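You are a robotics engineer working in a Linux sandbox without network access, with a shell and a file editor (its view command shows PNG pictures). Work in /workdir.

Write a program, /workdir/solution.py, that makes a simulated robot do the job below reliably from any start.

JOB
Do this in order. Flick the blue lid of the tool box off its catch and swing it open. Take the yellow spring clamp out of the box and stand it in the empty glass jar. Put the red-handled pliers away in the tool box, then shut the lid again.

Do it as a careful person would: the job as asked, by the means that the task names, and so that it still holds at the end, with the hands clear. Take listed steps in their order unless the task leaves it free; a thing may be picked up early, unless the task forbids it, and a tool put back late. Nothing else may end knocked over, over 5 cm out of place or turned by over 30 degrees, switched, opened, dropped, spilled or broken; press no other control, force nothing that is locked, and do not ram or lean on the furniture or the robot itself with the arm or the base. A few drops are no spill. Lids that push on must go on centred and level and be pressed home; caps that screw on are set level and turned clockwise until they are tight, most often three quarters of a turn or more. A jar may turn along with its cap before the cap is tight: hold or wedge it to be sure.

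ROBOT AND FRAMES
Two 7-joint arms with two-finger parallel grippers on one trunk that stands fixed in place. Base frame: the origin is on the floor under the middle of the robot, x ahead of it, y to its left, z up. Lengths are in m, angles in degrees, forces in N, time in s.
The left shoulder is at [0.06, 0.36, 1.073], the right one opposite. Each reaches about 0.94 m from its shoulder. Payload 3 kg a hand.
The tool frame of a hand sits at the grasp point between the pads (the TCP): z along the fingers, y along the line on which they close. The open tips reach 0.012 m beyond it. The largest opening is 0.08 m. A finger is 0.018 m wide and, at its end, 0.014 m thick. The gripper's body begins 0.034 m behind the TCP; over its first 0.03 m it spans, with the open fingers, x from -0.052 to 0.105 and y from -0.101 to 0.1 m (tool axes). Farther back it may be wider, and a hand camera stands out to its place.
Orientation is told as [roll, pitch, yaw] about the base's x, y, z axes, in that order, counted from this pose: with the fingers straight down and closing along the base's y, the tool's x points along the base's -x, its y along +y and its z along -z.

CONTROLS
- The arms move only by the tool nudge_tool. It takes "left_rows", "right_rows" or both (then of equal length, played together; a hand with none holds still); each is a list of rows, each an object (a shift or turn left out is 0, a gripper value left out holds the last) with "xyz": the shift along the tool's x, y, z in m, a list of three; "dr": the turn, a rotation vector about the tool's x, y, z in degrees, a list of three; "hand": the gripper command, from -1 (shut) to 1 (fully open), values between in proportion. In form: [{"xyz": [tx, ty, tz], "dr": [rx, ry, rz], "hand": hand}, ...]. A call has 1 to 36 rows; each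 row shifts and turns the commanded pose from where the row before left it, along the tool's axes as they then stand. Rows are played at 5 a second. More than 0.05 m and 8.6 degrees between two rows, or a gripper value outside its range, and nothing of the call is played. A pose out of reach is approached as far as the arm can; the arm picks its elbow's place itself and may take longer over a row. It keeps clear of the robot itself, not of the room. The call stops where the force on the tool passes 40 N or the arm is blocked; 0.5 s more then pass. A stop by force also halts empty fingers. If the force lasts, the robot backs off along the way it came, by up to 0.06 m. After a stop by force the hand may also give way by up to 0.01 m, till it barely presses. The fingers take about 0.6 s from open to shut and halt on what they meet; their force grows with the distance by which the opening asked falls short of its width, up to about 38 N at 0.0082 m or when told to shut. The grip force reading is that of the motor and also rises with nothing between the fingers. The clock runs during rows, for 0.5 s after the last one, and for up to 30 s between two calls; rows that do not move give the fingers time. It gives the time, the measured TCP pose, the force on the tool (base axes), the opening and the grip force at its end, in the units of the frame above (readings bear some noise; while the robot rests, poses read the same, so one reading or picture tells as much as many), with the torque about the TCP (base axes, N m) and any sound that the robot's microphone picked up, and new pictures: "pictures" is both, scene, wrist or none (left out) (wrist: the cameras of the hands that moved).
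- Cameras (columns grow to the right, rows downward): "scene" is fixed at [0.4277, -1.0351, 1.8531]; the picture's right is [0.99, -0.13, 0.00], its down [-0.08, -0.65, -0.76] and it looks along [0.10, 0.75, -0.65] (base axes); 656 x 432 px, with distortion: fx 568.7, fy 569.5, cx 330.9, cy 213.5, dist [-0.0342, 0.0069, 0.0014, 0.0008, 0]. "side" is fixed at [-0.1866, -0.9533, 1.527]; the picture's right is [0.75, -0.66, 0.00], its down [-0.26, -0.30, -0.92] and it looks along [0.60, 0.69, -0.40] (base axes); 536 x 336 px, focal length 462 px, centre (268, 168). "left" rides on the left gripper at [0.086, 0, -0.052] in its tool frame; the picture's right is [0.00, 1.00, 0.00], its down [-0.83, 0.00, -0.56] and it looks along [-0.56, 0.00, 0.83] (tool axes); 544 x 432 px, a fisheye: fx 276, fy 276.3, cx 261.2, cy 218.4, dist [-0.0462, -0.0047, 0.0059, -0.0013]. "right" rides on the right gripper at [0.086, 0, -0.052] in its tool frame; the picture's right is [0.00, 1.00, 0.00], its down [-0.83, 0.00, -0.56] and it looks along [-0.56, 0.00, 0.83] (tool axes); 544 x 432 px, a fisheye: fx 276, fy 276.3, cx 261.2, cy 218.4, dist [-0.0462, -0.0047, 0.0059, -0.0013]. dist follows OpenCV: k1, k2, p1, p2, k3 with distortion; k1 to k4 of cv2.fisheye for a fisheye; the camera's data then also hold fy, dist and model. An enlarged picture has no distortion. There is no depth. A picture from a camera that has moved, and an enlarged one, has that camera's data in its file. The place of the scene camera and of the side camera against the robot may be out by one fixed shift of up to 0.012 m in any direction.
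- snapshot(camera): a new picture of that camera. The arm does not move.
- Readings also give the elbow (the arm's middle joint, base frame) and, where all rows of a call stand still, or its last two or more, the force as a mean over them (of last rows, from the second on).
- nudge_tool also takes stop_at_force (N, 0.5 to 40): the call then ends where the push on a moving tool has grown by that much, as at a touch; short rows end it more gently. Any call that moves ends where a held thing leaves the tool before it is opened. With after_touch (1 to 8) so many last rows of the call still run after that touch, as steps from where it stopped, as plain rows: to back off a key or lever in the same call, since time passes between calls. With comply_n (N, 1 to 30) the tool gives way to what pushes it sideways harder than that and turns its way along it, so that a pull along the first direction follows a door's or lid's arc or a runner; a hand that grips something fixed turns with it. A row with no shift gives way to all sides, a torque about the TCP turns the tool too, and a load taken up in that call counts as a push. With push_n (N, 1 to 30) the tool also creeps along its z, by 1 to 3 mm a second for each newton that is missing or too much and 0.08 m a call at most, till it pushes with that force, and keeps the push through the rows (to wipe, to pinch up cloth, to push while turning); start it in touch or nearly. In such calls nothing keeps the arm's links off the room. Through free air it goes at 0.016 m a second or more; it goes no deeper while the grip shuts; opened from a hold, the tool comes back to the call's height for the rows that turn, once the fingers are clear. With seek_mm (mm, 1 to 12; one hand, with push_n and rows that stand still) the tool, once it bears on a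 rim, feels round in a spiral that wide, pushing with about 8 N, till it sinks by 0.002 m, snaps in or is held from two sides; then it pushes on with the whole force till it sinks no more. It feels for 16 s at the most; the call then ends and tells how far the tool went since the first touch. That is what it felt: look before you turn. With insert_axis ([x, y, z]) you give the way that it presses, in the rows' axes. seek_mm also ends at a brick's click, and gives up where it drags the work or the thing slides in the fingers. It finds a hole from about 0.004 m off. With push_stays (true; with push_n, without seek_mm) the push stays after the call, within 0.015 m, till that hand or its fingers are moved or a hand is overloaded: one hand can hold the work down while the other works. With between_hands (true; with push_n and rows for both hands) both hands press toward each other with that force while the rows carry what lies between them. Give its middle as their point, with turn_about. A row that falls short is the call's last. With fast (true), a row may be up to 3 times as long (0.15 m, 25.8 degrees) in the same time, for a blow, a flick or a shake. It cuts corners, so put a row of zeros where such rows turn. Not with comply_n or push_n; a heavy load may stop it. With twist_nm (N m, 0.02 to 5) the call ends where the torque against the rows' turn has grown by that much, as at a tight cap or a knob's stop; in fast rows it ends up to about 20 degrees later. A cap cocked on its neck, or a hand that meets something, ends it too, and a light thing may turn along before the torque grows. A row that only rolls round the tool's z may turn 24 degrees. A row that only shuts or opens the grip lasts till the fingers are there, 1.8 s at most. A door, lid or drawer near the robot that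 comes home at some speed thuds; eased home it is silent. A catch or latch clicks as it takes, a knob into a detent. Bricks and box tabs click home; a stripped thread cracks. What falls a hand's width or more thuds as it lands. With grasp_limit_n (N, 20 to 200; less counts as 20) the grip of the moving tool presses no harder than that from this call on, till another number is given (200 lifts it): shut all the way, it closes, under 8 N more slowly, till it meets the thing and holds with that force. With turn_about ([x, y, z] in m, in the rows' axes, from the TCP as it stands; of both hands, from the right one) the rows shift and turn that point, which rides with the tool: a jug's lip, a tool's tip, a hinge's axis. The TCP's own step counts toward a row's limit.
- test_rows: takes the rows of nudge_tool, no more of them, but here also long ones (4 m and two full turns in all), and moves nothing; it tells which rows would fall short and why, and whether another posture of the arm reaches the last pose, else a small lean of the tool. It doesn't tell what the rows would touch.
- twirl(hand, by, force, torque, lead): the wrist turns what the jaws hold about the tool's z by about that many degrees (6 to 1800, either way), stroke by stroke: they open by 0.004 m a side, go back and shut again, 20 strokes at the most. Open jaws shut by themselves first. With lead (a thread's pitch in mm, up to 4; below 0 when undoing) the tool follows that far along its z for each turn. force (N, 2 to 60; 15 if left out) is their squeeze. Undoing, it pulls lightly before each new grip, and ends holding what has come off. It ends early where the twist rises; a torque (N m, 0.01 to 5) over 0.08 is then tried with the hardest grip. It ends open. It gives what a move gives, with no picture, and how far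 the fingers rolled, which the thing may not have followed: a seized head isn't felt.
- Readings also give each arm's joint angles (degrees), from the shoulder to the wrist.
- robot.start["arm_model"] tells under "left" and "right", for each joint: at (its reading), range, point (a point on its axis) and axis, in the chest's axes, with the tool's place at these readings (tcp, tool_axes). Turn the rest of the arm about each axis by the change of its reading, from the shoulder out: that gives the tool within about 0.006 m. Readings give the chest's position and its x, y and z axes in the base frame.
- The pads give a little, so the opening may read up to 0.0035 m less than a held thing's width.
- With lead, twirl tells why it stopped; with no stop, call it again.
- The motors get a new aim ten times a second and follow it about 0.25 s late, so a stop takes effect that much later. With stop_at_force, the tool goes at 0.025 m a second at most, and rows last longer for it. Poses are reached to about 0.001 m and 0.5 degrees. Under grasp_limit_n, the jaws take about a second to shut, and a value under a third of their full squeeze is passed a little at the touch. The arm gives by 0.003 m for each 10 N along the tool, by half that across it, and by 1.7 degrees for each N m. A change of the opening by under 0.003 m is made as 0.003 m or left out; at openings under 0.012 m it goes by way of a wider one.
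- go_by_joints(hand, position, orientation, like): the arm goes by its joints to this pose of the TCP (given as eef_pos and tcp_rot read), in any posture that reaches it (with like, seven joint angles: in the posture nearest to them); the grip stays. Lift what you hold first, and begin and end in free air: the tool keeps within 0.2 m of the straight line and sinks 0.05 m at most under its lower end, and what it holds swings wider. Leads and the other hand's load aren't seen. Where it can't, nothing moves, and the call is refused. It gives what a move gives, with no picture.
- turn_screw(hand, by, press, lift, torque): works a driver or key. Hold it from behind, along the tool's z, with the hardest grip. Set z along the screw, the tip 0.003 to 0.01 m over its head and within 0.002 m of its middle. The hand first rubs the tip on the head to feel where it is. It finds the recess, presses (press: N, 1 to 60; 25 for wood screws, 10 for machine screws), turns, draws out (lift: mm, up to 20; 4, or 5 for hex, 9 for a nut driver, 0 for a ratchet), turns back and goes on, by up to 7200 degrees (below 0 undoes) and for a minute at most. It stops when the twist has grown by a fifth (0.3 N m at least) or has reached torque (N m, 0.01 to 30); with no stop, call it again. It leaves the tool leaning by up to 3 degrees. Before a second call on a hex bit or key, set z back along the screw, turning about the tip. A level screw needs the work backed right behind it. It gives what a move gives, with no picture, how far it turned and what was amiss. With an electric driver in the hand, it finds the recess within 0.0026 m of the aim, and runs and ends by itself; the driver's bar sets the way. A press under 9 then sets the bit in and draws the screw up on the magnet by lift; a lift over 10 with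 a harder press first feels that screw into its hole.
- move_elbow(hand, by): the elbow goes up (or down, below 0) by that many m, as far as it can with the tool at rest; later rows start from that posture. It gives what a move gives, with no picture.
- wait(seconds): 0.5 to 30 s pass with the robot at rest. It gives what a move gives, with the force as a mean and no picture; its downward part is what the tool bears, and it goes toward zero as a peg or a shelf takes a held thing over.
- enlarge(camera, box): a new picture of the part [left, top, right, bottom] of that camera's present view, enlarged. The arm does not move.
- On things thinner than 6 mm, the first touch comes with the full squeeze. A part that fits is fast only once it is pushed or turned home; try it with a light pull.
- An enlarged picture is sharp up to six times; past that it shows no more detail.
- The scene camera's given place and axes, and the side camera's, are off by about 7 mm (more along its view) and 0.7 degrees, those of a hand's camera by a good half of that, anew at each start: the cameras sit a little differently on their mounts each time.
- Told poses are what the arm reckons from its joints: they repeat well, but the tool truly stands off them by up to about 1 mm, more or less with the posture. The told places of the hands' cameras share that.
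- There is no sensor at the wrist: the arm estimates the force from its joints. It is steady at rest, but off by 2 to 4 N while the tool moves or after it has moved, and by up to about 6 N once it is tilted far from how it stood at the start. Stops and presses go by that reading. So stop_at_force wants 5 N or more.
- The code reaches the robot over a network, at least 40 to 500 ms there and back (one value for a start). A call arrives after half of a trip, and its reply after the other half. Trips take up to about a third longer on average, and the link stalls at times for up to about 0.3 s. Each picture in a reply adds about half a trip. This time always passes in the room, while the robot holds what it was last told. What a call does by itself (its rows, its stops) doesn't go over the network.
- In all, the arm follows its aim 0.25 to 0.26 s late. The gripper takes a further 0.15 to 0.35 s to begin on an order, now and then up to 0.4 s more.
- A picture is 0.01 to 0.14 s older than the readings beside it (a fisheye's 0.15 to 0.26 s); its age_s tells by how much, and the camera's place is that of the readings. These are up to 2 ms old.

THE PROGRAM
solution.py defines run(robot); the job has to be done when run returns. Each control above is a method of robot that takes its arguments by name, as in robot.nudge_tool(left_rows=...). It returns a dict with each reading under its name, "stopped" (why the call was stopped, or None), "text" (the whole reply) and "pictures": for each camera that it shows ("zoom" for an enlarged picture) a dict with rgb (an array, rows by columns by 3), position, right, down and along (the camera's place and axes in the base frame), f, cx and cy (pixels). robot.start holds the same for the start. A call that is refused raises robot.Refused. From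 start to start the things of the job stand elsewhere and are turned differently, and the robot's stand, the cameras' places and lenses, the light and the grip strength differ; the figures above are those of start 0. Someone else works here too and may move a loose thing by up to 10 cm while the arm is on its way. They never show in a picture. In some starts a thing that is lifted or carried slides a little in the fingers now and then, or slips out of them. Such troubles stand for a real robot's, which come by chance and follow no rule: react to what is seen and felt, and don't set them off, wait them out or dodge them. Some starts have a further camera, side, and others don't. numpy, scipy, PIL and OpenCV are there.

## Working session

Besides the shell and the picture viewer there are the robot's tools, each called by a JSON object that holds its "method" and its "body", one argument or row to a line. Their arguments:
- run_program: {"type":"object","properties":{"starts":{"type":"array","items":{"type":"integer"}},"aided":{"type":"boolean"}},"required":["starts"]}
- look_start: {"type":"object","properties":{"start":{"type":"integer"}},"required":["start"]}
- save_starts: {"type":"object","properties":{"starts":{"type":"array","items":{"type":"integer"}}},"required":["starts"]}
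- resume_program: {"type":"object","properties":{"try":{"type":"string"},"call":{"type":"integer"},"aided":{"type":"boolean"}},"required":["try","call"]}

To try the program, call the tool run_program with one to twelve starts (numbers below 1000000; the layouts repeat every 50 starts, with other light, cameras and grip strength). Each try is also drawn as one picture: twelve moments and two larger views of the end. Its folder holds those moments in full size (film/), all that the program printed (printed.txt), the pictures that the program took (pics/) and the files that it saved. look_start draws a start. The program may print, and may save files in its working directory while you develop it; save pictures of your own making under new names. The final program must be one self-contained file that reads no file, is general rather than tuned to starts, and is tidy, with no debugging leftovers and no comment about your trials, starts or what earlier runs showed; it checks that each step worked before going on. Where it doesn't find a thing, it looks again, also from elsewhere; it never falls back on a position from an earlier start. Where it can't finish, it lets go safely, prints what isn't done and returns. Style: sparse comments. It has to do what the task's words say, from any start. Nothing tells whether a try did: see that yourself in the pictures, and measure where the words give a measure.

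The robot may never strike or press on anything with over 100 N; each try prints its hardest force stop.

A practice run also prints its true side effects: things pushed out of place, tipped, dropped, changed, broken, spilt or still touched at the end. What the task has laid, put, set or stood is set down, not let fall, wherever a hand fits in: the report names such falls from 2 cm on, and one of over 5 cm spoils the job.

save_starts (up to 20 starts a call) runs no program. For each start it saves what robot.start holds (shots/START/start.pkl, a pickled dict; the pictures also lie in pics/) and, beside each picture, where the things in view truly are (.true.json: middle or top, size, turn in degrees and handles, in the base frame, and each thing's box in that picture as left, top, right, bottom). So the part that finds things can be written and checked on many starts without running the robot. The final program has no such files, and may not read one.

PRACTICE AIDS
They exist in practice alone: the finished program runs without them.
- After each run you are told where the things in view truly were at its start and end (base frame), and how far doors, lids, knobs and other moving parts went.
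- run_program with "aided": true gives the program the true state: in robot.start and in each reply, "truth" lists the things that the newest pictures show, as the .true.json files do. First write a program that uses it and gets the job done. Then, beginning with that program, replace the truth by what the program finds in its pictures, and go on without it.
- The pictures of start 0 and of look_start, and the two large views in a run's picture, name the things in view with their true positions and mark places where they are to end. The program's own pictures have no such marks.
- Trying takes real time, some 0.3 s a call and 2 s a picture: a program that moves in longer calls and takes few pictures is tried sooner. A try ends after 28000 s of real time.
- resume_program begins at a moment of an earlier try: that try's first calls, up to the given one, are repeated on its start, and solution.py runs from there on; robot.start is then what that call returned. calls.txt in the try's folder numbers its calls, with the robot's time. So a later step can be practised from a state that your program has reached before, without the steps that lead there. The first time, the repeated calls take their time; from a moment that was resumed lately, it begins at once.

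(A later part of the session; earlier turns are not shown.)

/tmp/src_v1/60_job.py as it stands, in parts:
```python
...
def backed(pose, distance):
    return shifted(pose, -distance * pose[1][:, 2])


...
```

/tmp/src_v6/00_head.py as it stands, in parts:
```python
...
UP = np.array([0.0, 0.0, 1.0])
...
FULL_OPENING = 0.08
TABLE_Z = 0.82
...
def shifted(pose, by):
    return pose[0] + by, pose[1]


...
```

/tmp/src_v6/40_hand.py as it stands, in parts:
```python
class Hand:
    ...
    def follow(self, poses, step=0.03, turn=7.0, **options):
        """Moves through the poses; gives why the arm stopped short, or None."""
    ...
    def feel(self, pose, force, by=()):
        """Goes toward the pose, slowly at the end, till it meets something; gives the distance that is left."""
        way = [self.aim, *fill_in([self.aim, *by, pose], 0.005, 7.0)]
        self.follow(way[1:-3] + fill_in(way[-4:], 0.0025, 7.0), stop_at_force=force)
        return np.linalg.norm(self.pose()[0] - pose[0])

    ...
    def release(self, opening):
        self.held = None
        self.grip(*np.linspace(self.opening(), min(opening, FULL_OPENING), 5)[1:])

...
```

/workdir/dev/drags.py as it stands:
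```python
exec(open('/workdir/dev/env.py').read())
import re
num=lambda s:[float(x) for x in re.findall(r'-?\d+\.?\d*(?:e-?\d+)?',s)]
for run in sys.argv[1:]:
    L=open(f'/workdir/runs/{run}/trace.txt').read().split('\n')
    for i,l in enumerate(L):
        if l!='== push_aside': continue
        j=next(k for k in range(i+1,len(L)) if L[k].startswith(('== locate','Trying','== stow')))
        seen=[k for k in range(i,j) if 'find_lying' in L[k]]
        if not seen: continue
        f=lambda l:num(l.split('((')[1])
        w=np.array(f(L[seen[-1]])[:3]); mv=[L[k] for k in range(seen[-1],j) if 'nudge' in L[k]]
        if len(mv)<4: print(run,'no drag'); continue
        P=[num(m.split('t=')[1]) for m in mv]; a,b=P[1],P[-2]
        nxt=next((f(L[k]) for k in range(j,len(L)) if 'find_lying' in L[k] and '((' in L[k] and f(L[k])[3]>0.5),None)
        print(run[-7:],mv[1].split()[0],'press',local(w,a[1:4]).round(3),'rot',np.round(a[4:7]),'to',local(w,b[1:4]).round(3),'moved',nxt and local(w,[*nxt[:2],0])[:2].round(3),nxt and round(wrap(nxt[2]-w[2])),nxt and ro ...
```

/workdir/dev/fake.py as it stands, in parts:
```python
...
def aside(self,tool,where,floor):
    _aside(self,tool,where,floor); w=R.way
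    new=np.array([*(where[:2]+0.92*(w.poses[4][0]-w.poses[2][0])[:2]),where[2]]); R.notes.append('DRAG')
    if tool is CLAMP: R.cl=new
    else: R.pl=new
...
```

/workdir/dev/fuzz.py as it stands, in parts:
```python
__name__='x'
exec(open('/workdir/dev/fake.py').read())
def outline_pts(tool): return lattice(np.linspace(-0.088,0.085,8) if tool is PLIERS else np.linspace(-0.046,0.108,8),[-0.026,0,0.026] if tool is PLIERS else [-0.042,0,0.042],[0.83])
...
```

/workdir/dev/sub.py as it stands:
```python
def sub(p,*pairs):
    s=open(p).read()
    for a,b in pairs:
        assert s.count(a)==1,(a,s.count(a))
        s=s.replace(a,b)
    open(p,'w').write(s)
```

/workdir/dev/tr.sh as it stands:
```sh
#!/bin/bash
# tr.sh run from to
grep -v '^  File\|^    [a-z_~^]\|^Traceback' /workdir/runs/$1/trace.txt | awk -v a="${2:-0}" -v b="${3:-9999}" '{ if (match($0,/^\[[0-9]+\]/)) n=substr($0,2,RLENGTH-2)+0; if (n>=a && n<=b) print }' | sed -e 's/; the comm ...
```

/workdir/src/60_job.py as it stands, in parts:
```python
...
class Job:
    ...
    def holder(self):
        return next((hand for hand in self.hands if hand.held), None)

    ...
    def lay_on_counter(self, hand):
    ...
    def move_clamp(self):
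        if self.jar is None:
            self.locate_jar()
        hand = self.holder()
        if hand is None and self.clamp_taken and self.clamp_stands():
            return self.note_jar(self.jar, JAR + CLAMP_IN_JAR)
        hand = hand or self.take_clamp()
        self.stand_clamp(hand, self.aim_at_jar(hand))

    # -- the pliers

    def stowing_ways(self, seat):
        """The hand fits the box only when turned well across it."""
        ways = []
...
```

```bash
cd /workdir && cat dev/sub.py && python - <<'E'
import sys; sys.path.insert(0,'dev')
from sub import sub
sub('dev/fake.py',("0.92*(w.poses[4][0]-w.poses[2][0])","0.7*(w.poses[4][0]-w.poses[3][0])"),("R.notes.append('DRAG')","R.notes.append(f'PUSH{w.note}'.replace(' ',''))"))
E
export OMP_NUM_THREADS=1 OPENBLAS_NUM_THREADS=1
(timeout 500 python dev/fake.py 2 12 43 > /tmp/a.txt 2>&1 & timeout 500 python dev/fake.py 19 45 18 > /tmp/b.txt 2>&1; wait); cat /tmp/a.txt /tmp/b.txt; awk 'length>120' src/*.py; W=200 dev/tr.sh 042_start69 180 230
```

```text
def sub(p,*pairs):
    s=open(p).read()
    for a,b in pairs:
        assert s.count(a)==1,(a,s.count(a))
        s=s.replace(a,b)
    open(p,'w').write(s)
2 ok calls 92 rows 658 surve:0 l l (0,47) open_:0 r (c lean 0 cost 0.0) move_:0 r l l (p lean 12 cost 1.5) PUSH(-0.045,0,-90,0) l l (p lean 0 cost 1.0) stow_:4 r (0,47) r shut_:0 22 s
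12 ok calls 92 rows 666 surve:0 l l (0,47) open_:0 r (c lean 0 cost 0.0) move_:0 r l l (p lean 12 cost 1.3) PUSH(-0.045,0,-90,0) l l (p lean 0 cost 1.0) stow_:4 r (0,47) r shut_:0 22 s
43 ok calls 96 rows 519 surve:0 l r (-15,47) open_:13 r (c lean 0 cost 0.0) move_:0 r r (p lean 28 cost 5.7) stow_:4 r (0,47) r shut_:6 14 s
19 ok calls 91 rows 662 surve:0 l l (0,31) open_:0 r (c lean 0 cost 0.0) move_:0 r l l (p lean 12 cost 1.8) PUSH(-0.045,0,90,0) l l (p lean 0 cost 0.0) stow_:3 r (0,31) r shut_:0 21 s
45 ok calls 92 rows 660 surve:0 l l (0,47) open_:0 r (c lean 0 cost 0.0) move_:0 r l l (p lean 12 cost 1.8) PUSH(-0.045,0,-90,0) l l (p lean 0 cost 1.0) stow_:4 r (0,47) r shut_:0 23 s
18 ok calls 81 rows 587 surve:0 l l (0,47) open_:0 r (c lean 0 cost 0.0) move_:0 r l l (p lean 20 cost 6.8) stow_:2 r (0,47) r shut_:0 17 s
[180] nudge left t=386.7 [0.6992, 0.3101, 0.9757] [-0.4, -0.1, 52.8] F [-0.3, -0.5, 0.0] op 0.0 32.5 q [14, 22, -10, 104, 5, 54, 54]
 travel left [ 14. 22. -10. 104. 5. 55. 54.] True
[181] nudge left t=388.5 [0.6991, 0.3102, 0.9753] [-0.4, -0.2, 52.6] F [-0.6, -0.3, 0.6] op 0.0799 0.1 q [14, 22, -10, 104, 5, 54, 54]
[182] look left 
 > find_lying 49 ['pliers'] (([ 0.7 , 0.3118, 52.25 ]), (0.99110824))
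[183] nudge left t=390.6 [0.7006, 0.3115, 0.8854] [-0.3, -0.1, 52.6] F [0.8, 0.1, 1.2] op 0.0799 0.0 q [13, 30, -9, 106, 7, 44, 53]
[184] look left 
 > find_lying 50 ['pliers'] (([ 0.6996, 0.3125, 52.25 ]), (0.9869544))
[185] nudge left t=392.3 [0.7005, 0.312, 0.8635] [-0.3, -0.1, 52.6] F [0.1, 0.5, 0.4] op 0.0799 0.1 q [12, 32, -9, 106, 7, 42, 52]
[186] nudge left t=394.9 [0.7006, 0.3125, 0.8353] [-0.3, -0.1, 52.6] F [0.9, 0.1, 0.0] op 0.0799 0.2 q [12, 35, -8, 106, 8, 39, 52]
[187] nudge left t=397.0 [0.7004, 0.3123, 0.8352] [-0.2, -0.1, 52.2] F [1.9, -1.1, -0.4] op 0.0481 41.8 q [12, 35, -8, 106, 8, 39, 52]
[188] nudge left t=399.8 [0.6992, 0.3121, 0.9748] [-0.2, -0.2, 52.2] F [0.0, -0.9, -1.4] op 0.0481 42.2 q [14, 22, -10, 104, 4, 54, 54]
[189] look left 
 > find_held 51 ['pliers'] (([0.0011, 0. , 0.0077]), ([-177.75 , -0.5625, -180. ]), (0.9822939496994019))
 > fit_held 51 ['pliers'] (([ 0.0025, -0.0009, 0.0044]), ([179.7371, -0.1757, 179.9753]), (0.7457627118644068))
== aim_at_box
[190] nudge left t=404.5 [0.7126, -0.0014, 1.0615] [0.1, -0.4, 1.1] F [-0.7, 0.6, -1.3] op 0.0481 41.9 q [27, 39, 4, 62, -3, 78, 31]
 travel left [27. 40. 4. 62. -3. 78. 31.] True
[191] look left 
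 > fit_box 52 [] (([ 0.7191, -0.0029, 0.3948]), (104.94121055638192), (0.7532467532467533))
[192] nudge left t=407.8 [0.7223, -0.0043, 1.0274] [0.2, -0.3, -41.1] F [-0.3, -0.6, -1.1] op 0.0472 38.4 q [23, 43, 10, 62, -7, 75, -9]
 travel left [ 23. 43. 10. 61. -7. 76. -10.] True
[193] look left 
 > find_held 53 ['pliers'] (([ 0.0017, -0.0009, 0.0111]), ([179.7361, -2.4257, 179.9753]), (0.9658376488579644))
 > fit_held 53 ['pliers'] (([0.0023, 0.0002, 0.0069]), ([178.9947, -0.8705, 179.9731]), (0.7033898305084746))
== lay_down
[194] nudge left t=416.4 [0.7216, -0.0038, 0.8507] [0.2, -0.2, -41.5] F [0.9, 0.3, -1.1] op 0.0472 38.1 q [23, 53, 9, 71, -9, 57, -9]
[195] nudge left t=418.4 [0.7223, -0.004, 0.8462] [-0.1, -0.2, -41.5] F [0.5, 0.7, 0.3] op 0.0472 38.1 q [22, 53, 9, 71, -8, 56, -9] stopped in row 6 (left hand): the force on the tool changed by as m
[196] nudge left t=421.0 [0.7222, -0.0041, 0.846] [0.1, 0.2, -41.5] F [0.4, 1.0, 0.2] op 0.0632 0.0 q [23, 54, 9, 70, -9, 57, -9]
[197] nudge left t=424.4 [0.7216, -0.0049, 1.0268] [0.4, 0.5, -41.0] F [0.7, 1.0, 1.6] op 0.0632 0.1 q [23, 44, 10, 61, -8, 77, -9]
[198] look left 
 > find_lying 54 ['pliers'] (([ 0.7228, -0.0036, 318.125 ]), (0.955015))
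== shut_lid
== lower_lid
[199] nudge left t=432.6 [0.833, -0.004, 1.1814] [-1.0, 59.0, 179.8] F [-1.4, -1.8, 1.3] op 0.0632 0.1 q [23, 36, 6, 70, -58, 31, -114]
 travel left [ 22. 36. 7. 70. -59. 30. -114.] True
[200] nudge left t=434.1 [0.8333, -0.0038, 1.1807] [-0.9, 59.1, 179.7] F [-0.1, -1.4, 0.2] op 0.0799 0.2 q [23, 36, 6, 70, -58, 31, -114]
[201] look left 
 > fit_box 55 [] (([ 0.7221, -0.0017, 0.3745]), (103.38806157847301), (0.8405797101449275))
[202] nudge left t=436.6 [0.8846, -0.0023, 1.1827] [-1.2, 59.5, 179.5] F [-0.1, -1.7, 1.7] op 0.0799 0.1 q [21, 50, 8, 48, -52, 35, -125]
[203] nudge left t=439.3 [0.8786, -0.0022, 1.1596] [-0.9, 59.6, 179.7] F [-0.4, 0.2, 3.3] op 0.0799 0.2 q [22, 48, 7, 54, -55, 32, -120]
[204] nudge left t=441.4 [0.8793, -0.0013, 1.1591] [-0.6, 59.7, -179.7] F [1.2, 0.6, 4.2] op 0.0698 41.5 q [22, 48, 6, 55, -55, 32, -120]
[205] nudge left t=449.4 [0.6146, -0.0053, 0.9668] [-2.5, 89.2, 177.8] F [-4.9, 0.3, 1.2] op 0.0698 42.2 q [47, 24, -4, 123, -130, 65, -23]
[206] nudge left t=450.8 [0.6148, -0.0051, 0.9643] [-10.3, 89.9, 170.0] F [-7.6, -0.2, 7.2] op 0.0698 41.8 q [47, 24, -4, 123, -130, 66, -23]
[207] nudge left t=452.0 [0.6143, -0.0051, 0.9603] [-165.4, 89.8, 14.9] F [-5.3, -0.6, 4.2] op 0.0698 42.4 q [48, 25, -4, 123, -131, 67, -22] heard: click
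[208] nudge left t=453.0 [0.6143, -0.0051, 0.9601] [-167.8, 89.8, 12.6] F [-5.2, -0.6, 3.8] op 0.0698 41.4 q [48, 25, -4, 123, -131, 67, -22]
[209] nudge left t=455.8 [0.6148, -0.0051, 0.9589] [-111.4, 89.5, 68.8] F [-2.9, -0.9, 2.0] op 0.0799 0.2 q [48, 25, -4, 123, -131, 67, -23]
[210] nudge left t=457.2 [0.5918, -0.0047, 0.9586] [-112.6, 89.4, 67.6] F [-1.6, -0.8, 1.4] op 0.0799 0.1 q [49, 23, -3, 127, -130, 69, -22]
[211] nudge left t=459.0 [0.5411, -0.0044, 0.9647] [-98.3, 89.5, 82.3] F [-1.0, -1.9, 2.4] op 0.0799 0.0 q [52, 18, -1, 134, -125, 73, -23]
 travel left [ 52. 18. -1. 134. -125. 73. -22.] True
[212] nudge left t=461.2 [0.5411, -0.0048, 0.9647] [-101.8, 89.5, 78.8] F [-1.1, -1.8, 2.3] op 0.0 32.6 q [52, 18, -1, 134, -125, 73, -23]
[213] look left 
 > fit_box 56 [] (([ 0.7314, -0.006 , 0.323 ]), (0.07292247775879847), (1.0))
== let_go
[214] go_by left t=463.9 [0.5351, 0.0701, 1.0876] [99.2, 77.4, -56.2] F [-0.6, -2.6, 0.7] op 0.0 32.5 q [36, 4, 16, 135, -102, 83, -28]
[215] go_by left t=465.4 [0.4758, 0.1518, 1.1717] [89.5, 71.0, -42.6] F [-1.3, -0.6, 1.0] op 0.0 32.9 q [19, -10, 34, 137, -79, 94, -33]
[216] go_by left t=467.1 [0.4415, 0.2869, 1.2142] [42.2, 55.7, -50.9] F [0.0, -1.3, 0.9] op 0.0 32.7 q [6, -22, 28, 130, -49, 98, -39]
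[217] go_by left t=468.9 [0.3832, 0.326, 1.2531] [14.3, 30.7, -48.6] F [0.2, -0.3, 0.9] op 0.0 32.6 q [-7, -34, 22, 124, -18, 102, -44]
[218] go_by left t=470.5 [0.3401, 0.3002, 1.3307] [0.0, -0.1, -45.0] F [-0.2, 0.1, 1.6] op 0.0 31.8 q [-17, -45, 15, 118, 11, 106, -48]
 travel left [-19. -46. 16. 118. 12. 107. -50.] True
Done.
```

```bash
cd /workdir && cp -r src /tmp/src_v7 && python - <<'E'
import sys; sys.path.insert(0,'dev')
from sub import sub
sub('src/60_job.py',("""        hand = self.holder()
        with suppress(Trouble):
            if hand:
                self.lay_on_counter(hand)
        if hand and hand.held:
            hand.feel(shifted(hand.aim, (TABLE_Z + 0.012 - hand.aim[0][2]) * UP), 8)
            hand.release(FULL_OPENING)
            hand.follow([backed(hand.aim, 0.12)], step=0.015, stop_at_force=15)
""","""        hand = self.holder()
        with suppress(Trouble):
            if hand:
                self.lay_on_counter(hand)
        with suppress(Trouble):
            if hand and hand.held:
                hand.feel(shifted(hand.aim, (TABLE_Z + 0.012 - hand.aim[0][2]) * UP), 8)
                hand.release(FULL_OPENING)
                hand.follow([backed(hand.aim, 0.12)], step=0.015, stop_at_force=15)
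"""))
E
dev/build.sh
```

```text
1672 solution.py
```

{"method": "run_program", "body": {
  "starts": [102,112,119,145]
}}

```text
start 102: the program ran to its end; ended at 287 s after 119 calls; force stops 0; side effects: none; picture: runs/043_start102/film.png
truly, at the start (base frame, m): tool box lid middle [0.679, 0.0, 0.987], turned to -0.0 degrees (shut 0.0, open 105.0); preserving jar middle [0.652, -0.477, 0.876], turned 179.0 degrees; pliers middle [0.611, 0.283, 0.828], turned 169.0 degrees; cheese safe right door middle [0.439, 0.57, 1.3], turned to 0.0 degrees (shut 0.0, open 95.0)
truly, at the end (base frame, m): tool box lid middle [0.677, 0.002, 0.987], turned to -0.0 degrees (shut 0.0, open 105.0); spring clamp middle [0.664, -0.495, 0.905], turned -47.0 degrees; preserving jar middle [0.652, -0.478, 0.876], turned 180.0 degrees; pliers middle [0.68, 0.012, 0.832], turned -137.0 degrees; tool box top [0.678, 0.002, 0.824], turned -90.0 degrees; cheese safe right door middle [0.439, 0.57, 1.3], turned to 0.0 degrees (shut 0.0, open 95.0); cheese safe left door middle [0.141, 0.57, 1.3], turned to 0.0 degrees (shut 0.0, open 95.0); wheel of hard cheese middle [0.26, 0.69, 1.096], turned 180.0 degrees
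truly, parts that move: tool box lid turns from 0 (shut) to 105 (open) degrees: -0 at the start, -0 to 105 on the way, -0 at the end; cheese safe right door turns from 0 (shut) to 95 (open) degrees: 0 at the start, 0 to 0 on the way, 0 at the end; jam table spoon drawer slides from 0 (shut) to 352 (open) mm: 0 at the start, 0 to 0 on the way, 0 at the end; left hot plate heat dial turns from 210 (shut) to 0 (open) degrees: 210 at the start, 210 to 210 on the way, 210 at the end; jam table lid drawer slides from 0 (shut) to 352 (open) mm: 0 at the start, 0 to 0 on the way, 0 at the end; raisins tin lid turns from 0 (shut) to 105 (open) degrees: -0 at the start, -0 to -0 on the way, -0 at the end; vanilla tin lid turns from 0 (shut) to 105 (open) degrees: -0 at the start, -0 to -0 on the way, -0 at the end; poppy tin lid turns from 0 (shut) to 105 (open) degrees: -0 at the start, -0 to -0 on the way, -0 at the end
[82] Trying to put the pliers in the box: the pliers slipped out of the fingers.
[119] Done.

start 112: the program ran to its end; ended at 233 s after 119 calls; force stops 0; side effects: none; picture: runs/043_start112/film.png
truly, at the start (base frame, m): tool box lid middle [0.679, 0.0, 0.987], turned to -0.0 degrees (shut 0.0, open 105.0); preserving jar middle [0.609, -0.402, 0.876], turned -17.0 degrees; pliers middle [0.65, 0.268, 0.828], turned -173.0 degrees; cheese safe right door middle [0.439, 0.57, 1.3], turned to 0.0 degrees (shut 0.0, open 95.0)
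truly, at the end (base frame, m): tool box lid middle [0.679, 0.0, 0.987], turned to -0.0 degrees (shut 0.0, open 105.0); spring clamp middle [0.619, -0.424, 0.904], turned -73.0 degrees; preserving jar middle [0.613, -0.403, 0.876], turned -23.0 degrees; pliers middle [0.68, 0.007, 0.832], turned -130.0 degrees; cheese safe right door middle [0.439, 0.57, 1.3], turned to 0.0 degrees (shut 0.0, open 95.0)
truly, parts that move: tool box lid turns from 0 (shut) to 105 (open) degrees: -0 at the start, -0 to 105 on the way, -0 at the end; cheese safe right door turns from 0 (shut) to 95 (open) degrees: 0 at the start, 0 to 0 on the way, 0 at the end; cheese safe left door turns from 0 (shut) to 95 (open) degrees: 0 at the start, 0 to 0 on the way, 0 at the end; slow cooker heat dial turns from 210 (shut) to 0 (open) degrees: 210 at the start, 210 to 210 on the way, 210 at the end; left hot plate heat dial turns from 210 (shut) to 0 (open) degrees: 210 at the start, 210 to 210 on the way, 210 at the end; raisins tin lid turns from 0 (shut) to 105 (open) degrees: -0 at the start, -0 to -0 on the way, -0 at the end; poppy tin lid turns from 0 (shut) to 105 (open) degrees: -0 at the start, -0 to -0 on the way, -0 at the end; right hot plate heat dial turns from 210 (shut) to 0 (open) degrees: 210 at the start, 210 to 210 on the way, 210 at the end
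[119] Done.

start 119: the program ran to its end; ended at 281 s after 137 calls; force stops 0; side effects: none; picture: runs/043_start119/film.png
truly, at the start (base frame, m): tool box lid middle [0.729, 0.0, 0.987], turned to -0.0 degrees (shut 0.0, open 105.0); preserving jar middle [0.627, -0.386, 0.876], turned 107.0 degrees; pliers middle [0.702, 0.262, 0.828], turned 1.0 degrees; cheese safe right door middle [0.489, 0.57, 1.3], turned to 0.0 degrees (shut 0.0, open 95.0)
truly, at the end (base frame, m): tool box lid middle [0.73, 0.0, 0.987], turned to -0.0 degrees (shut 0.0, open 105.0); spring clamp middle [0.639, -0.404, 0.904], turned -48.0 degrees; preserving jar middle [0.627, -0.386, 0.876], turned 107.0 degrees; pliers middle [0.733, -0.004, 0.832], turned -37.0 degrees; cheese safe left door middle [0.191, 0.57, 1.3], turned to 0.0 degrees (shut 0.0, open 95.0); cheese safe right door middle [0.489, 0.57, 1.3], turned to 0.0 degrees (shut 0.0, open 95.0)
truly, parts that move: tool box lid turns from 0 (shut) to 105 (open) degrees: -0 at the start, -0 to 104.2 on the way, -0 at the end; cheese safe right door turns from 0 (shut) to 95 (open) degrees: 0 at the start, 0 to 0 on the way, 0 at the end; cheese safe left door turns from 0 (shut) to 95 (open) degrees: 0 at the start, 0 to 0 on the way, 0 at the end; slow cooker heat dial turns from 210 (shut) to 0 (open) degrees: 210 at the start, 210 to 210 on the way, 210 at the end; left hot plate heat dial turns from 210 (shut) to 0 (open) degrees: 210 at the start, 210 to 210 on the way, 210 at the end; raisins tin lid turns from 0 (shut) to 105 (open) degrees: -0 at the start, -0 to -0 on the way, -0 at the end; poppy tin lid turns from 0 (shut) to 105 (open) degrees: -0 at the start, -0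 to -0 on the way, -0 at the end; right hot plate heat dial turns from 210 (shut) to 0 (open) degrees: 210 at the start, 210 to 210 on the way, 210 at the end
[85] Trying to put the pliers in the box: the fingers landed on the pliers.
[95] Trying to put the pliers in the box: the pliers slipped out of the fingers.
[137] Done.

start 145: the program ran to its end; ended at 277 s after 135 calls; force stops 0; side effects: pliers was dropped, not set down; pliers was let fall 8 cm into its place; picture: runs/043_start145/film.png
truly, at the start (base frame, m): tool box lid middle [0.679, 0.0, 0.987], turned to -0.0 degrees (shut 0.0, open 105.0); preserving jar middle [0.631, -0.491, 0.876], turned -104.0 degrees; pliers middle [0.614, 0.253, 0.828], turned -171.0 degrees; cheese safe right door middle [0.439, 0.57, 1.3], turned to 0.0 degrees (shut 0.0, open 95.0)
truly, at the end (base frame, m): tool box lid middle [0.68, -0.002, 0.987], turned to -0.0 degrees (shut 0.0, open 105.0); spring clamp middle [0.641, -0.509, 0.904], turned -56.0 degrees; preserving jar middle [0.631, -0.491, 0.876], turned -103.0 degrees; pliers middle [0.678, -0.006, 0.832], turned -50.0 degrees; tool box top [0.681, -0.002, 0.824], turned -90.0 degrees; cheese safe right door middle [0.439, 0.57, 1.3], turned to 0.0 degrees (shut 0.0, open 95.0); cheese safe left door middle [0.141, 0.57, 1.3], turned to 0.0 degrees (shut 0.0, open 95.0)
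truly, parts that move: tool box lid turns from 0 (shut) to 105 (open) degrees: -0 at the start, -0 to 105 on the way, -0 at the end; cheese safe right door turns from 0 (shut) to 95 (open) degrees: 0 at the start, 0 to 0 on the way, 0 at the end; cheese safe left door turns from 0 (shut) to 95 (open) degrees: 0 at the start, 0 to 0 on the way, 0 at the end; slow cooker heat dial turns from 210 (shut) to 0 (open) degrees: 210 at the start, 210 to 210 on the way, 210 at the end; jam table spoon drawer slides from 0 (shut) to 352 (open) mm: 0 at the start, 0 to 0 on the way, 0 at the end; left hot plate heat dial turns from 210 (shut) to 0 (open) degrees: 210 at the start, 210 to 210 on the way, 210 at the end; jam table lid drawer slides from 0 (shut) to 352 (open) mm: 0 at the start, 0 to 0 on the way, 0 at the end; raisins tin lid turns from 0 (shut) to 105 (open) degrees: -0 at the start, -0 to -0 on the way, -0 at the end
[91] Trying to put the pliers in the box: the pliers slipped out of the fingers.
[135] Done.
```

```bash
cd /workdir && W=250 dev/tr.sh 043_start145 62 118; python dev/drags.py 043_start102 043_start112 043_start119 043_start145
```

```text
[62] go_by left t=123.5 [0.5682, 0.3123, 1.1701] [-5.2, -5.0, -26.4] F [-1.3, 1.4, 0.3] op 0.08 0.0 q [-26, -12, 26, 117, 13, 72, -30]
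[63] go_by left t=125.3 [0.5283, 0.2519, 1.1298] [-5.1, -2.3, -50.9] F [-0.3, 1.8, 1.9] op 0.08 0.1 q [-50, -23, 54, 123, 24, 75, -57]
[64] go_by left t=126.9 [0.5785, 0.2373, 1.1262] [0.1, -8.2, -70.5] F [-1.9, 0.5, 1.3] op 0.08 0.1 q [-78, -40, 72, 116, 47, 80, -90]
[65] go_by left t=128.6 [0.652, 0.285, 0.9914] [0.0, -12.0, -90.1] F [-0.2, 1.6, 1.0] op 0.08 0.2 q [-107, -61, 90, 109, 72, 88, -125]
 travel left [-107. -64. 88. 109. 75. 91. -126.] True
[66] nudge left t=130.2 [0.6518, 0.2854, 0.9919] [0.1, -11.9, -90.0] F [0.8, 1.6, 1.1] op 0.0 27.4 q [-107, -61, 90, 109, 72, 88, -125]
[67] look left 
 > find_lying 16 ['pliers'] (([ 0.6098, 0.2475, 189.375 ]), (0.8874418))
[68] nudge left t=131.5 [0.6539, 0.2801, 0.9527] [0.1, -12.0, -89.5] F [-0.2, 0.9, 2.4] op 0.0 26.7 q [-108, -62, 94, 110, 75, 84, -126]
[69] look left 
 > find_lying 17 ['pliers'] (([ 0.61 , 0.2483, 189.375 ]), (0.811252))
[70] nudge left t=133.7 [0.654, 0.2562, 0.8704] [0.1, -12.0, -89.5] F [-1.7, 2.6, 0.7] op 0.0 26.9 q [-108, -67, 102, 111, 82, 78, -126]
[71] nudge left t=136.5 [0.6541, 0.2554, 0.8355] [0.1, -12.0, -89.5] F [-0.7, 0.9, 3.2] op 0.0 27.5 q [-110, -70, 105, 111, 85, 77, -127]
[72] nudge left t=141.5 [0.6777, 0.3643, 0.835] [0.0, -12.0, -89.5] F [-2.3, -1.8, 2.3] op 0.0 27.0 q [-123, -71, 105, 106, 84, 79, -136]
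[73] nudge left t=144.3 [0.6772, 0.3932, 0.9723] [0.1, -12.0, -89.5] F [-0.4, -0.8, -0.9] op 0.0 27.6 q [-123, -63, 93, 104, 73, 89, -134]
== locate
[74] nudge left t=148.3 [0.6204, 0.2592, 1.1197] [-0.1, -0.2, 0.1] F [-0.8, 0.2, -1.3] op 0.0 27.5 q [-101, -71, 70, 103, 67, 104, -31]
 travel left [-101. -71. 70. 103. 66. 104. -31.] True
[75] look left 
 > find_lying 18 ['pliers'] (([ 0.6238, 0.302 , 209.5 ]), (0.9401554))
== hover
[76] nudge left t=155.6 [0.623, 0.3013, 0.975] [0.0, -0.4, -150.7] F [0.5, 0.8, 1.8] op 0.0 27.0 q [-100, -59, 91, 116, 62, 77, -184]
 travel left [-100. -60. 90. 116. 62. 77. -184.] True
[77] nudge left t=157.2 [0.6238, 0.3015, 0.9751] [0.0, -0.3, -150.7] F [-1.6, 0.2, 1.0] op 0.08 0.0 q [-100, -59, 91, 116, 62, 77, -183]
[78] look left 
 > find_lying 19 ['pliers'] (([ 0.6255, 0.3055, 209.5 ]), (0.98081136))
[79] nudge left t=159.9 [0.6244, 0.3051, 0.8844] [0.0, -0.4, -150.6] F [-0.6, 2.1, 1.9] op 0.08 0.0 q [-105, -62, 101, 118, 69, 69, -186]
[80] look left 
 > find_lying 20 ['pliers'] (([ 0.6254, 0.3048, 209.5 ]), (0.972247))
[81] nudge left t=161.2 [0.6249, 0.3048, 0.8629] [0.0, -0.3, -150.7] F [-1.1, 1.6, 1.8] op 0.08 0.0 q [-105, -64, 103, 118, 72, 68, -187]
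[82] nudge left t=163.6 [0.625, 0.3045, 0.835] [0.0, -0.4, -150.7] F [-1.0, 0.2, 0.2] op 0.08 0.1 q [-107, -66, 106, 117, 74, 66, -188]
[83] nudge left t=165.9 [0.6249, 0.3044, 0.8353] [0.0, -0.2, -150.6] F [0.0, 0.8, 1.9] op 0.049 35.6 q [-107, -66, 106, 117, 74, 66, -188]
[84] nudge left t=168.5 [0.6248, 0.3043, 0.9757] [0.1, -0.1, -150.6] F [0.6, 1.4, -2.3] op 0.0482 34.0 q [-101, -58, 91, 116, 61, 76, -184]
[85] look left 
 > find_held 21 ['pliers'] (([-0.0027, 0.0001, 0.0127]), ([-175.5 , 0.9375, 180. ]), (0.9820355770323012))
 > fit_held 21 ['pliers'] (([-0.0025, -0.0001, 0.0101]), ([ 179.7542, 1.7488, -179.9224]), (0.5338983050847458))
== aim_at_box
[86] nudge left t=174.2 [0.664, -0.0034, 1.0605] [-0.2, -0.1, 0.0] F [-2.0, 0.6, -1.1] op 0.048 34.4 q [-102, -71, 85, 74, 73, 99, 1]
 travel left [-102. -72. 84. 74. 74. 100. 2.] True
[87] look left 
 > fit_box 22 [] (([ 0.6678, -0.0012, -0.2665]), (104.958131230106), (0.8405797101449275))
[88] nudge left t=177.0 [0.6696, -0.0002, 1.0322] [-0.2, 0.3, -43.8] F [-1.8, 0.4, -0.3] op 0.048 34.1 q [-102, -72, 88, 76, 72, 96, -43]
 travel left [-102. -71. 89. 76. 72. 96. -43.] True
[89] look left 
 > find_held 23 ['pliers'] (([-0.0028, -0.0001, 0.0126]), ([-179.4931, -0.6878, -179.9454]), (0.977070257282257))
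 > fit_held 23 ['pliers'] (([-0.0023, 0.0013, 0.0078]), ([-178.5296, 1.9137, -179.9748]), (0.6694915254237288))
== lay_down
[90] nudge left t=182.0 [0.6695, 0.0002, 0.9306] [-0.1, 0.3, -44.2] F [-2.1, 1.3, 1.7] op 0.0382 0.0 q [-100, -78, 94, 82, 78, 88, -46] stopped in row 21 (left hand): the held thing left the tool
[91] nudge left t=184.1 [0.6701, 0.0006, 1.0325] [-0.1, 0.3, -44.2] F [-1.6, 1.3, 0.3] op 0.0 26.1 q [-102, -71, 89, 76, 71, 96, -43]
Trying to put the pliers in the box: the pliers slipped out of the fingers.
== stow_pliers
== locate
[92] nudge left t=187.6 [0.6203, 0.2591, 1.1205] [-0.4, 0.1, 0.1] F [0.4, -0.4, 1.1] op 0.0 25.9 q [-100, -68, 72, 103, 64, 102, -30]
 travel left [-100. -67. 72. 104. 63. 100. -30.] True
[93] look left 
 > find_lying 24 ['pliers'] (([ 0.4747, 0.352 , 275.375 ]), (0.3894062))
[94] nudge left t=191.1 [0.5611, 0.378, 1.1201] [-0.2, 0.2, -0.1] F [-1.4, 2.3, 0.2] op 0.0 25.6 q [-101, -67, 66, 117, 59, 99, -45]
 travel left [-101. -67. 66. 117. 59. 99. -45.] True
[95] look left 
 > find_lying 25 ['pliers'] (None, 0.0)
[96] nudge left t=194.1 [0.5486, 0.4261, 1.1015] [0.0, -19.9, 45.1] F [0.6, -0.7, 2.9] op 0.0 25.5 q [-96, -82, 65, 132, 69, 82, -8]
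 travel left [-98. -85. 64. 132. 72. 86. -9.] True
[97] look left 
 > find_lying 26 ['pliers'] (None, 0.0)
[98] nudge left t=198.7 [0.6631, -0.0012, 1.0602] [0.0, 0.0, -0.1] F [-1.2, 1.8, 0.0] op 0.0 25.9 q [-102, -71, 85, 75, 73, 99, 1]
 travel left [-102. -72. 84. 75. 74. 100. 1.] True
[99] look left 
 > fit_box 27 [] (([ 0.6666, -0.003 , -0.0007]), (105.0157758175964), (0.9142857142857143))
 > find_lying 27 ['pliers'] (([ 0.6734, -0.0138, 312. ]), (0.9488139))
 > find_lying 27 ['pliers'] (([ 0.468 , 0.2258, 131.375 ]), (0.25467938))
== hover
[100] nudge left t=202.5 [0.6739, -0.0131, 0.9775] [0.0, 0.1, -38.0] F [-1.2, 0.5, 1.2] op 0.0 25.8 q [-102, -75, 92, 76, 75, 92, -37]
 travel left [-102. -75. 92. 77. 75. 92. -37.] True
[101] nudge left t=204.3 [0.6737, -0.0135, 0.9782] [0.0, 0.1, -38.1] F [-2.3, 0.7, 0.7] op 0.0798 0.0 q [-102, -75, 92, 76, 75, 92, -37]
[102] look left 
 > find_lying 28 ['pliers'] (([ 0.6738, -0.0121, 311.625 ]), (0.9730412))
[103] nudge left t=206.1 [0.6741, -0.0111, 0.8879] [0.0, 0.1, -38.1] F [-0.7, 1.4, 3.1] op 0.0798 0.1 q [-101, -81, 96, 80, 80, 86, -38]
[104] look left 
 > find_lying 29 ['pliers'] (([ 0.6744, -0.0118, 312.375 ]), (0.9783231))
[105] nudge left t=207.3 [0.6748, -0.0114, 0.8667] [0.0, 0.1, -37.6] F [-0.7, 0.9, 3.0] op 0.0798 0.1 q [-102, -83, 98, 79, 81, 84, -38]
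[106] nudge left t=209.7 [0.6749, -0.0122, 0.8387] [0.0, 0.1, -37.7] F [-0.4, 0.3, 2.2] op 0.0798 0.0 q [-102, -84, 100, 79, 82, 82, -38]
[107] nudge left t=211.7 [0.6748, -0.0122, 0.8389] [-0.1, 0.0, -37.7] F [0.0, -2.2, 4.6] op 0.0506 34.7 q [-102, -84, 100, 79, 82, 82, -38]
[108] nudge left t=214.3 [0.6745, -0.0118, 0.9782] [-0.1, 0.0, -37.7] F [-1.3, 0.2, -2.0] op 0.0506 34.8 q [-102, -75, 92, 77, 75, 92, -36]
[109] look left 
 > find_held 30 ['pliers'] (([0.0003, 0. , 0.0082]), ([-177.4862, -6.803 , -179.5629]), (0.978399978044298))
 > fit_held 30 ['pliers'] (([ 0.0024, -0.0014, 0.0047]), ([ 179.9358, -10.0508, -179.8684]), (0.6779661016949152))
== aim_at_box
[110] nudge left t=216.8 [0.6616, -0.003, 1.0609] [-0.2, -0.1, -0.3] F [-0.5, 0.0, -1.0] op 0.0506 35.0 q [-102, -71, 85, 75, 73, 99, 1]
 travel left [-102. -71. 85. 75. 73. 99. 1.] True
[111] look left 
 > fit_box 31 [] (([ 0.667 , -0.0027, -0.0101]), (105.02268412610694), (0.7971014492753623))
[112] nudge left t=219.3 [0.6736, -0.0026, 1.0273] [-0.2, 0.0, -40.0] F [-0.2, 1.8, -0.5] op 0.0504 34.5 q [-103, -72, 89, 75, 73, 96, -39]
 travel left [-103. -72. 89. 75. 73. 96. -39.] True
[113] look left 
 > find_held 32 ['pliers'] (([ 0.002 , -0.0015, 0.0072]), ([-179.3008, -10.4232, -179.7352]), (0.9880770002365112))
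 > fit_held 32 ['pliers'] (([ 0.0022, -0.0013, 0.0047]), ([ 179.5198, -9.7295, -179.9486]), (0.711864406779661))
== lay_down
[114] nudge left t=227.6 [0.6735, -0.0033, 0.8505] [-0.2, 0.1, -39.9] F [-0.6, 1.2, 0.5] op 0.0504 34.6 q [-101, -83, 99, 81, 82, 82, -41]
[115] nudge left t=229.4 [0.6735, -0.0032, 0.8389] [-0.1, 0.1, -39.9] F [-3.2, 1.2, 6.0] op 0.0504 34.7 q [-102, -84, 100, 81, 82, 81, -41]
[116] nudge left t=232.7 [0.6735, -0.0032, 0.8389] [-0.2, 0.1, -39.9] F [-1.3, 0.9, 2.0] op 0.0664 0.0 q [-102, -84, 100, 81, 82, 81, -41]
[117] nudge left t=235.9 [0.6736, -0.0023, 1.0282] [-0.1, 0.1, -39.9] F [-0.2, -0.4, 0.0] op 0.0664 0.0 q [-103, -71, 90, 75, 72, 95, -38]
[118] look left 
 > find_lying 33 ['pliers'] (([ 0.6711, -0.0039, 309.75 ]), (0.96891236))
== shut_lid
== lower_lid
tart102 [69] press [-0.045 -0.     0.835] rot [  0. -12. -89.] to [-0.061 -0.086  0.835] moved [-0.014 -0.049] 13 0.93
tart112 [75] press [-0.045  0.001  0.834] rot [  0.   0. -90.] to [-0.039 -0.102  0.834] moved [-0.003 -0.059] 31 0.94
tart119 [73] press [-0.045  0.     0.833] rot [ -0.   0. -91.] to [-0.066  0.09   0.834] moved [-0.015  0.01 ] -37 0.91
tart145 [71] press [-0.045  0.     0.836] rot [  0. -12. -90.] to [-0.086 -0.103  0.835] moved [-0.022 -0.051] 20 0.94
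```

```bash
cd /workdir && W=250 dev/tr.sh 043_start119 62 120
```

```text
[62] nudge right t=124.5 [0.3391, -0.4008, 1.3306] [-0.1, 0.0, 45.1] F [0.1, 0.4, -0.9] op 0.0802 0.0 q [-40, -46, 16, 118, 12, 107, -70]
 travel right [-36. -46. 14. 118. 10. 106. -68.] True
[63] go_by left t=127.4 [0.544, 0.4292, 1.2138] [21.5, -14.3, 36.0] F [-1.5, -1.1, 0.7] op 0.0802 0.0 q [-20, -14, 20, 114, -21, 81, 41]
[64] go_by left t=128.8 [0.6086, 0.406, 1.1709] [9.4, -2.6, 18.2] F [-0.2, -0.4, -0.9] op 0.0802 0.1 q [-18, -2, 16, 107, -9, 76, 19]
[65] go_by left t=130.6 [0.6713, 0.3802, 1.1197] [0.1, 0.0, -0.2] F [0.1, -0.2, -0.3] op 0.0802 0.1 q [4, 10, -6, 99, 1, 72, -3]
 travel left [ 4. 9. -7. 99. 1. 71. -3.] True
[66] look left 
 > find_lying 16 ['pliers'] (([0.7001, 0.271 , 0. ]), (0.9261099))
== hover
== push_aside
== hover
[67] nudge left t=139.3 [0.6549, 0.2707, 0.9943] [0.0, 0.2, -90.0] F [0.7, -0.1, -0.1] op 0.0802 0.0 q [4, 14, 5, 112, -2, 54, -80]
 travel left [ 4. 14. 4. 112. -1. 54. -81.] True
[68] nudge left t=141.1 [0.655, 0.2705, 0.9941] [0.0, 0.2, -89.8] F [0.2, -0.2, -0.2] op 0.0 34.5 q [4, 14, 5, 112, -2, 54, -80]
[69] look left 
 > find_lying 17 ['pliers'] (([ 0.7058, 0.2731, -0.375 ]), (0.93994975))
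[70] nudge left t=142.7 [0.6602, 0.2729, 0.9544] [0.0, 0.2, -90.3] F [-0.4, -1.1, 0.9] op 0.0 34.8 q [4, 18, 5, 113, -2, 49, -81]
[71] look left 
 > find_lying 18 ['pliers'] (([ 0.7051, 0.2728, -0.75 ]), (0.9077637))
[72] nudge left t=145.1 [0.6603, 0.2733, 0.869] [-0.1, 0.2, -90.9] F [0.6, -0.6, 1.3] op 0.0 35.2 q [4, 26, 5, 115, -4, 39, -80]
[73] nudge left t=148.0 [0.6603, 0.2735, 0.8332] [-0.1, 0.2, -90.8] F [-0.2, -1.5, 0.4] op 0.0 35.1 q [4, 30, 4, 115, -4, 36, -80]
[74] nudge left t=152.5 [0.6404, 0.3632, 0.8336] [0.0, 0.2, -90.8] F [-0.1, -1.7, -0.9] op 0.0 35.0 q [-4, 27, 4, 121, -3, 33, -89]
[75] nudge left t=155.3 [0.6398, 0.3633, 0.9744] [0.0, -0.3, -90.8] F [-0.4, -1.2, 0.0] op 0.0 34.5 q [-5, 12, 5, 118, -1, 50, -90]
== locate
[76] nudge left t=159.4 [0.6713, 0.2602, 1.1192] [0.0, -0.1, 0.1] F [0.1, 0.5, -1.5] op 0.0 35.4 q [7, 11, 3, 97, -1, 72, 10]
 travel left [ 7. 11. 3. 97. -1. 72. 10.] True
[77] look left 
 > find_lying 19 ['pliers'] (([ 0.6898, 0.2827, 322.625 ]), (0.91088927))
== hover
[78] nudge left t=163.7 [0.69, 0.2824, 0.9738] [-0.1, -0.4, -47.5] F [0.7, -0.8, -0.2] op 0.0 34.8 q [1, 20, 6, 106, -2, 54, -39]
 travel left [ 2. 20. 6. 106. -3. 54. -39.] True
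[79] nudge left t=165.4 [0.6899, 0.2829, 0.9731] [-0.1, -0.4, -47.3] F [0.3, -0.9, -0.4] op 0.0802 0.1 q [1, 20, 6, 106, -2, 54, -39]
[80] look left 
 > find_lying 20 ['pliers'] (([ 0.6917, 0.2852, 322.625 ]), (0.94902575))
[81] nudge left t=168.0 [0.6922, 0.2853, 0.8838] [-0.2, -0.3, -47.4] F [-0.6, -0.3, 0.7] op 0.0802 0.1 q [4, 28, 3, 108, -2, 44, -40]
[82] look left 
 > find_lying 21 ['pliers'] (([ 0.6918, 0.2848, 322.625 ]), (0.9162978))
[83] nudge left t=169.6 [0.6919, 0.2838, 0.8619] [-0.2, -0.3, -47.4] F [0.1, -0.3, 0.5] op 0.0802 0.0 q [4, 31, 3, 108, -2, 41, -39]
[84] nudge left t=172.0 [0.6919, 0.2837, 0.8444] [-0.4, -0.2, -47.4] F [0.0, -1.7, 2.1] op 0.0802 0.1 q [4, 33, 3, 108, -2, 40, -39] stopped in row 8 (left hand): the force on the tool changed by as much as was asked; the commanded pose now lies on t
[85] nudge left t=174.6 [0.6914, 0.2854, 0.9737] [0.2, 0.0, -47.3] F [-0.9, -0.6, -1.6] op 0.0802 0.2 q [3, 21, 4, 105, -2, 54, -39]
Trying to put the pliers in the box: the fingers landed on the pliers.
== stow_pliers
== locate
[86] nudge left t=178.0 [0.6699, 0.2593, 1.1203] [0.2, -0.4, 0.1] F [0.6, -0.6, -0.5] op 0.0802 0.1 q [9, 10, 0, 98, 0, 71, 10]
 travel left [ 9. 11. -0. 97. 0. 72. 9.] True
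[87] look left 
 > find_lying 22 ['pliers'] (([ 0.6886, 0.2827, 322.25 ]), (0.9251012))
== hover
[88] nudge left t=182.1 [0.6696, 0.298, 0.973] [0.2, -10.0, -37.9] F [0.7, -0.7, 0.4] op 0.0802 0.0 q [2, 14, 3, 118, 7, 40, -38]
 travel left [ 2. 14. 3. 118. 7. 40. -38.] True
[89] look left 
 > find_lying 23 ['pliers'] (([ 0.6901, 0.2849, 322.25 ]), (0.9188628))
[90] nudge left t=184.6 [0.6903, 0.2855, 0.8855] [0.2, -10.0, -37.7] F [0.0, -1.2, 0.8] op 0.0802 0.1 q [3, 26, 4, 115, 7, 31, -38]
[91] look left 
 > find_lying 24 ['pliers'] (([ 0.6904, 0.2852, 322.625 ]), (0.9099158))
[92] nudge left t=186.2 [0.6905, 0.2857, 0.8633] [0.2, -9.9, -37.2] F [0.3, -0.3, 1.0] op 0.0802 0.1 q [3, 28, 4, 115, 7, 28, -37]
[93] nudge left t=188.8 [0.6905, 0.2856, 0.8352] [0.2, -9.9, -37.2] F [0.1, -0.2, 0.7] op 0.0802 0.1 q [3, 31, 4, 115, 7, 26, -38]
[94] nudge left t=191.1 [0.6906, 0.2862, 0.8348] [0.2, -10.3, -37.2] F [-1.0, -0.6, 1.5] op 0.0498 45.2 q [2, 31, 4, 115, 7, 25, -38]
[95] nudge left t=192.5 [0.6905, 0.2858, 0.8863] [0.0, -10.0, -37.2] F [0.4, -0.8, -0.1] op 0.0384 0.1 q [2, 26, 4, 115, 7, 31, -37] stopped in row 5 (left hand): the held thing left the tool
Trying to put the pliers in the box: the pliers slipped out of the fingers.
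== stow_pliers
== locate
[96] nudge left t=196.0 [0.6708, 0.2597, 1.1198] [0.1, -0.2, 0.2] F [0.7, 0.2, -0.4] op 0.0 35.2 q [11, 11, -2, 97, 0, 72, 9]
 travel left [12. 11. -3. 97. 1. 72. 9.] True
[97] look left 
 > find_lying 25 ['pliers'] (([ 0.6918, 0.2813, 324.625 ]), (0.93745047))
== hover
[98] nudge left t=199.7 [0.6831, 0.2891, 0.9744] [0.2, -4.9, -45.4] F [-1.4, -0.6, 1.6] op 0.0 34.7 q [4, 18, 2, 111, 3, 48, -42]
 travel left [ 5. 17. 1. 111. 4. 48. -42.] True
[99] nudge left t=201.6 [0.6828, 0.2896, 0.9745] [0.2, -4.9, -45.2] F [-1.0, 0.2, 0.0] op 0.0794 0.1 q [4, 17, 2, 111, 3, 48, -42]
[100] look left 
 > find_lying 26 ['pliers'] (([ 0.6935, 0.2842, 324.625 ]), (0.9667455))
[101] nudge left t=203.6 [0.6938, 0.2835, 0.8847] [0.2, -4.8, -45.2] F [-0.4, -0.1, 0.5] op 0.0794 0.0 q [4, 27, 2, 111, 3, 38, -41]
[102] look left 
 > find_lying 27 ['pliers'] (([ 0.6944, 0.2829, 324.25 ]), (0.9487239))
[103] nudge left t=205.2 [0.6944, 0.2826, 0.8634] [0.0, -5.0, -45.6] F [1.4, -0.9, 1.1] op 0.0794 0.0 q [4, 30, 2, 110, 3, 36, -42]
[104] nudge left t=207.7 [0.6943, 0.2828, 0.8354] [0.0, -5.0, -45.6] F [0.6, -0.9, 1.2] op 0.0794 0.1 q [4, 33, 2, 110, 3, 33, -42]
[105] nudge left t=209.8 [0.6945, 0.2826, 0.8354] [-0.2, -5.0, -45.5] F [1.2, -1.2, 1.6] op 0.049 44.4 q [4, 33, 2, 110, 4, 33, -42]
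[106] nudge left t=212.7 [0.686, 0.2913, 0.9755] [-0.1, -5.0, -45.5] F [0.6, 0.1, -2.9] op 0.049 44.6 q [3, 18, 3, 110, 3, 48, -42]
[107] look left 
 > find_held 28 ['pliers'] (([ 0.0024, -0.0001, 0.0087]), ([-171.76 , 3.984 , 179.4346]), (0.9824660374747383))
 > fit_held 28 ['pliers'] (([0.0044, 0.0003, 0.006 ]), ([-175.2117, 5.8832, 179.6751]), (0.652542372881356))
== aim_at_box
[108] nudge left t=216.8 [0.7137, -0.0028, 1.0605] [-0.2, -0.1, 0.1] F [-0.6, 0.1, -1.7] op 0.0483 41.1 q [28, 40, 2, 61, -1, 78, 30]
 travel left [28. 40. 2. 62. -1. 79. 30.] True
[109] look left 
 > fit_box 29 [] (([0.7153, 0.0006, 0.061 ]), (105.03880133154478), (0.8157894736842105))
[110] nudge left t=220.0 [0.7264, -0.0022, 1.0289] [0.2, -4.8, -39.5] F [0.9, -1.1, -2.2] op 0.0483 41.1 q [23, 39, 8, 69, -5, 68, -9]
 travel left [23. 39. 8. 69. -5. 67. -9.] True
[111] look left 
 > find_held 30 ['pliers'] (([0.0051, 0.0003, 0.008 ]), ([-173.474 , 3.4332, 179.4967]), (0.983009407403734))
 > fit_held 30 ['pliers'] (([ 0.0062, -0.0002, 0.0028]), ([-172.7906, 2.0737, 179.4557]), (0.635593220338983))
== lay_down
[112] nudge left t=228.6 [0.7268, -0.0025, 0.8518] [0.2, -4.8, -40.0] F [-0.9, 0.1, -1.2] op 0.0483 40.7 q [23, 51, 7, 76, -6, 49, -8]
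[113] nudge left t=230.5 [0.7276, -0.0018, 0.8402] [0.0, -4.7, -40.0] F [-2.0, 1.2, 4.1] op 0.0483 40.5 q [23, 52, 7, 75, -6, 48, -9]
[114] nudge left t=233.3 [0.7276, -0.0018, 0.8405] [0.1, -4.8, -40.0] F [-0.2, -0.1, -0.2] op 0.0642 0.0 q [23, 52, 7, 76, -6, 48, -9]
[115] nudge left t=236.6 [0.7266, -0.0017, 1.0301] [0.1, -4.8, -40.0] F [0.3, 0.2, -1.1] op 0.0642 0.1 q [22, 39, 9, 69, -5, 68, -9]
[116] look left 
 > find_lying 31 ['pliers'] (([ 0.725 , 0.0009, 323.375 ]), (0.94354653))
== shut_lid
== lower_lid
[117] nudge left t=244.2 [0.8299, 0.0017, 1.1825] [0.3, 59.1, -179.7] F [0.4, 0.5, -0.1] op 0.0642 0.0 q [22, 34, 6, 72, -58, 29, -114]
 travel left [ 22. 34. 6. 72. -59. 29. -113.] True
[118] nudge left t=245.6 [0.83, 0.0019, 1.1828] [0.5, 59.1, -179.5] F [0.7, -0.2, 0.4] op 0.0802 0.1 q [22, 34, 6, 72, -58, 29, -113]
[119] look left 
 > fit_box 32 [] (([0.7223, 0. , 0.1221]), (102.92588732297408), (0.7971014492753623))
[120] nudge left t=247.3 [0.8846, 0.0016, 1.184] [0.4, 59.4, -179.6] F [-0.4, -0.9, -0.3] op 0.0802 0.0 q [21, 49, 9, 50, -52, 34, -125]
```

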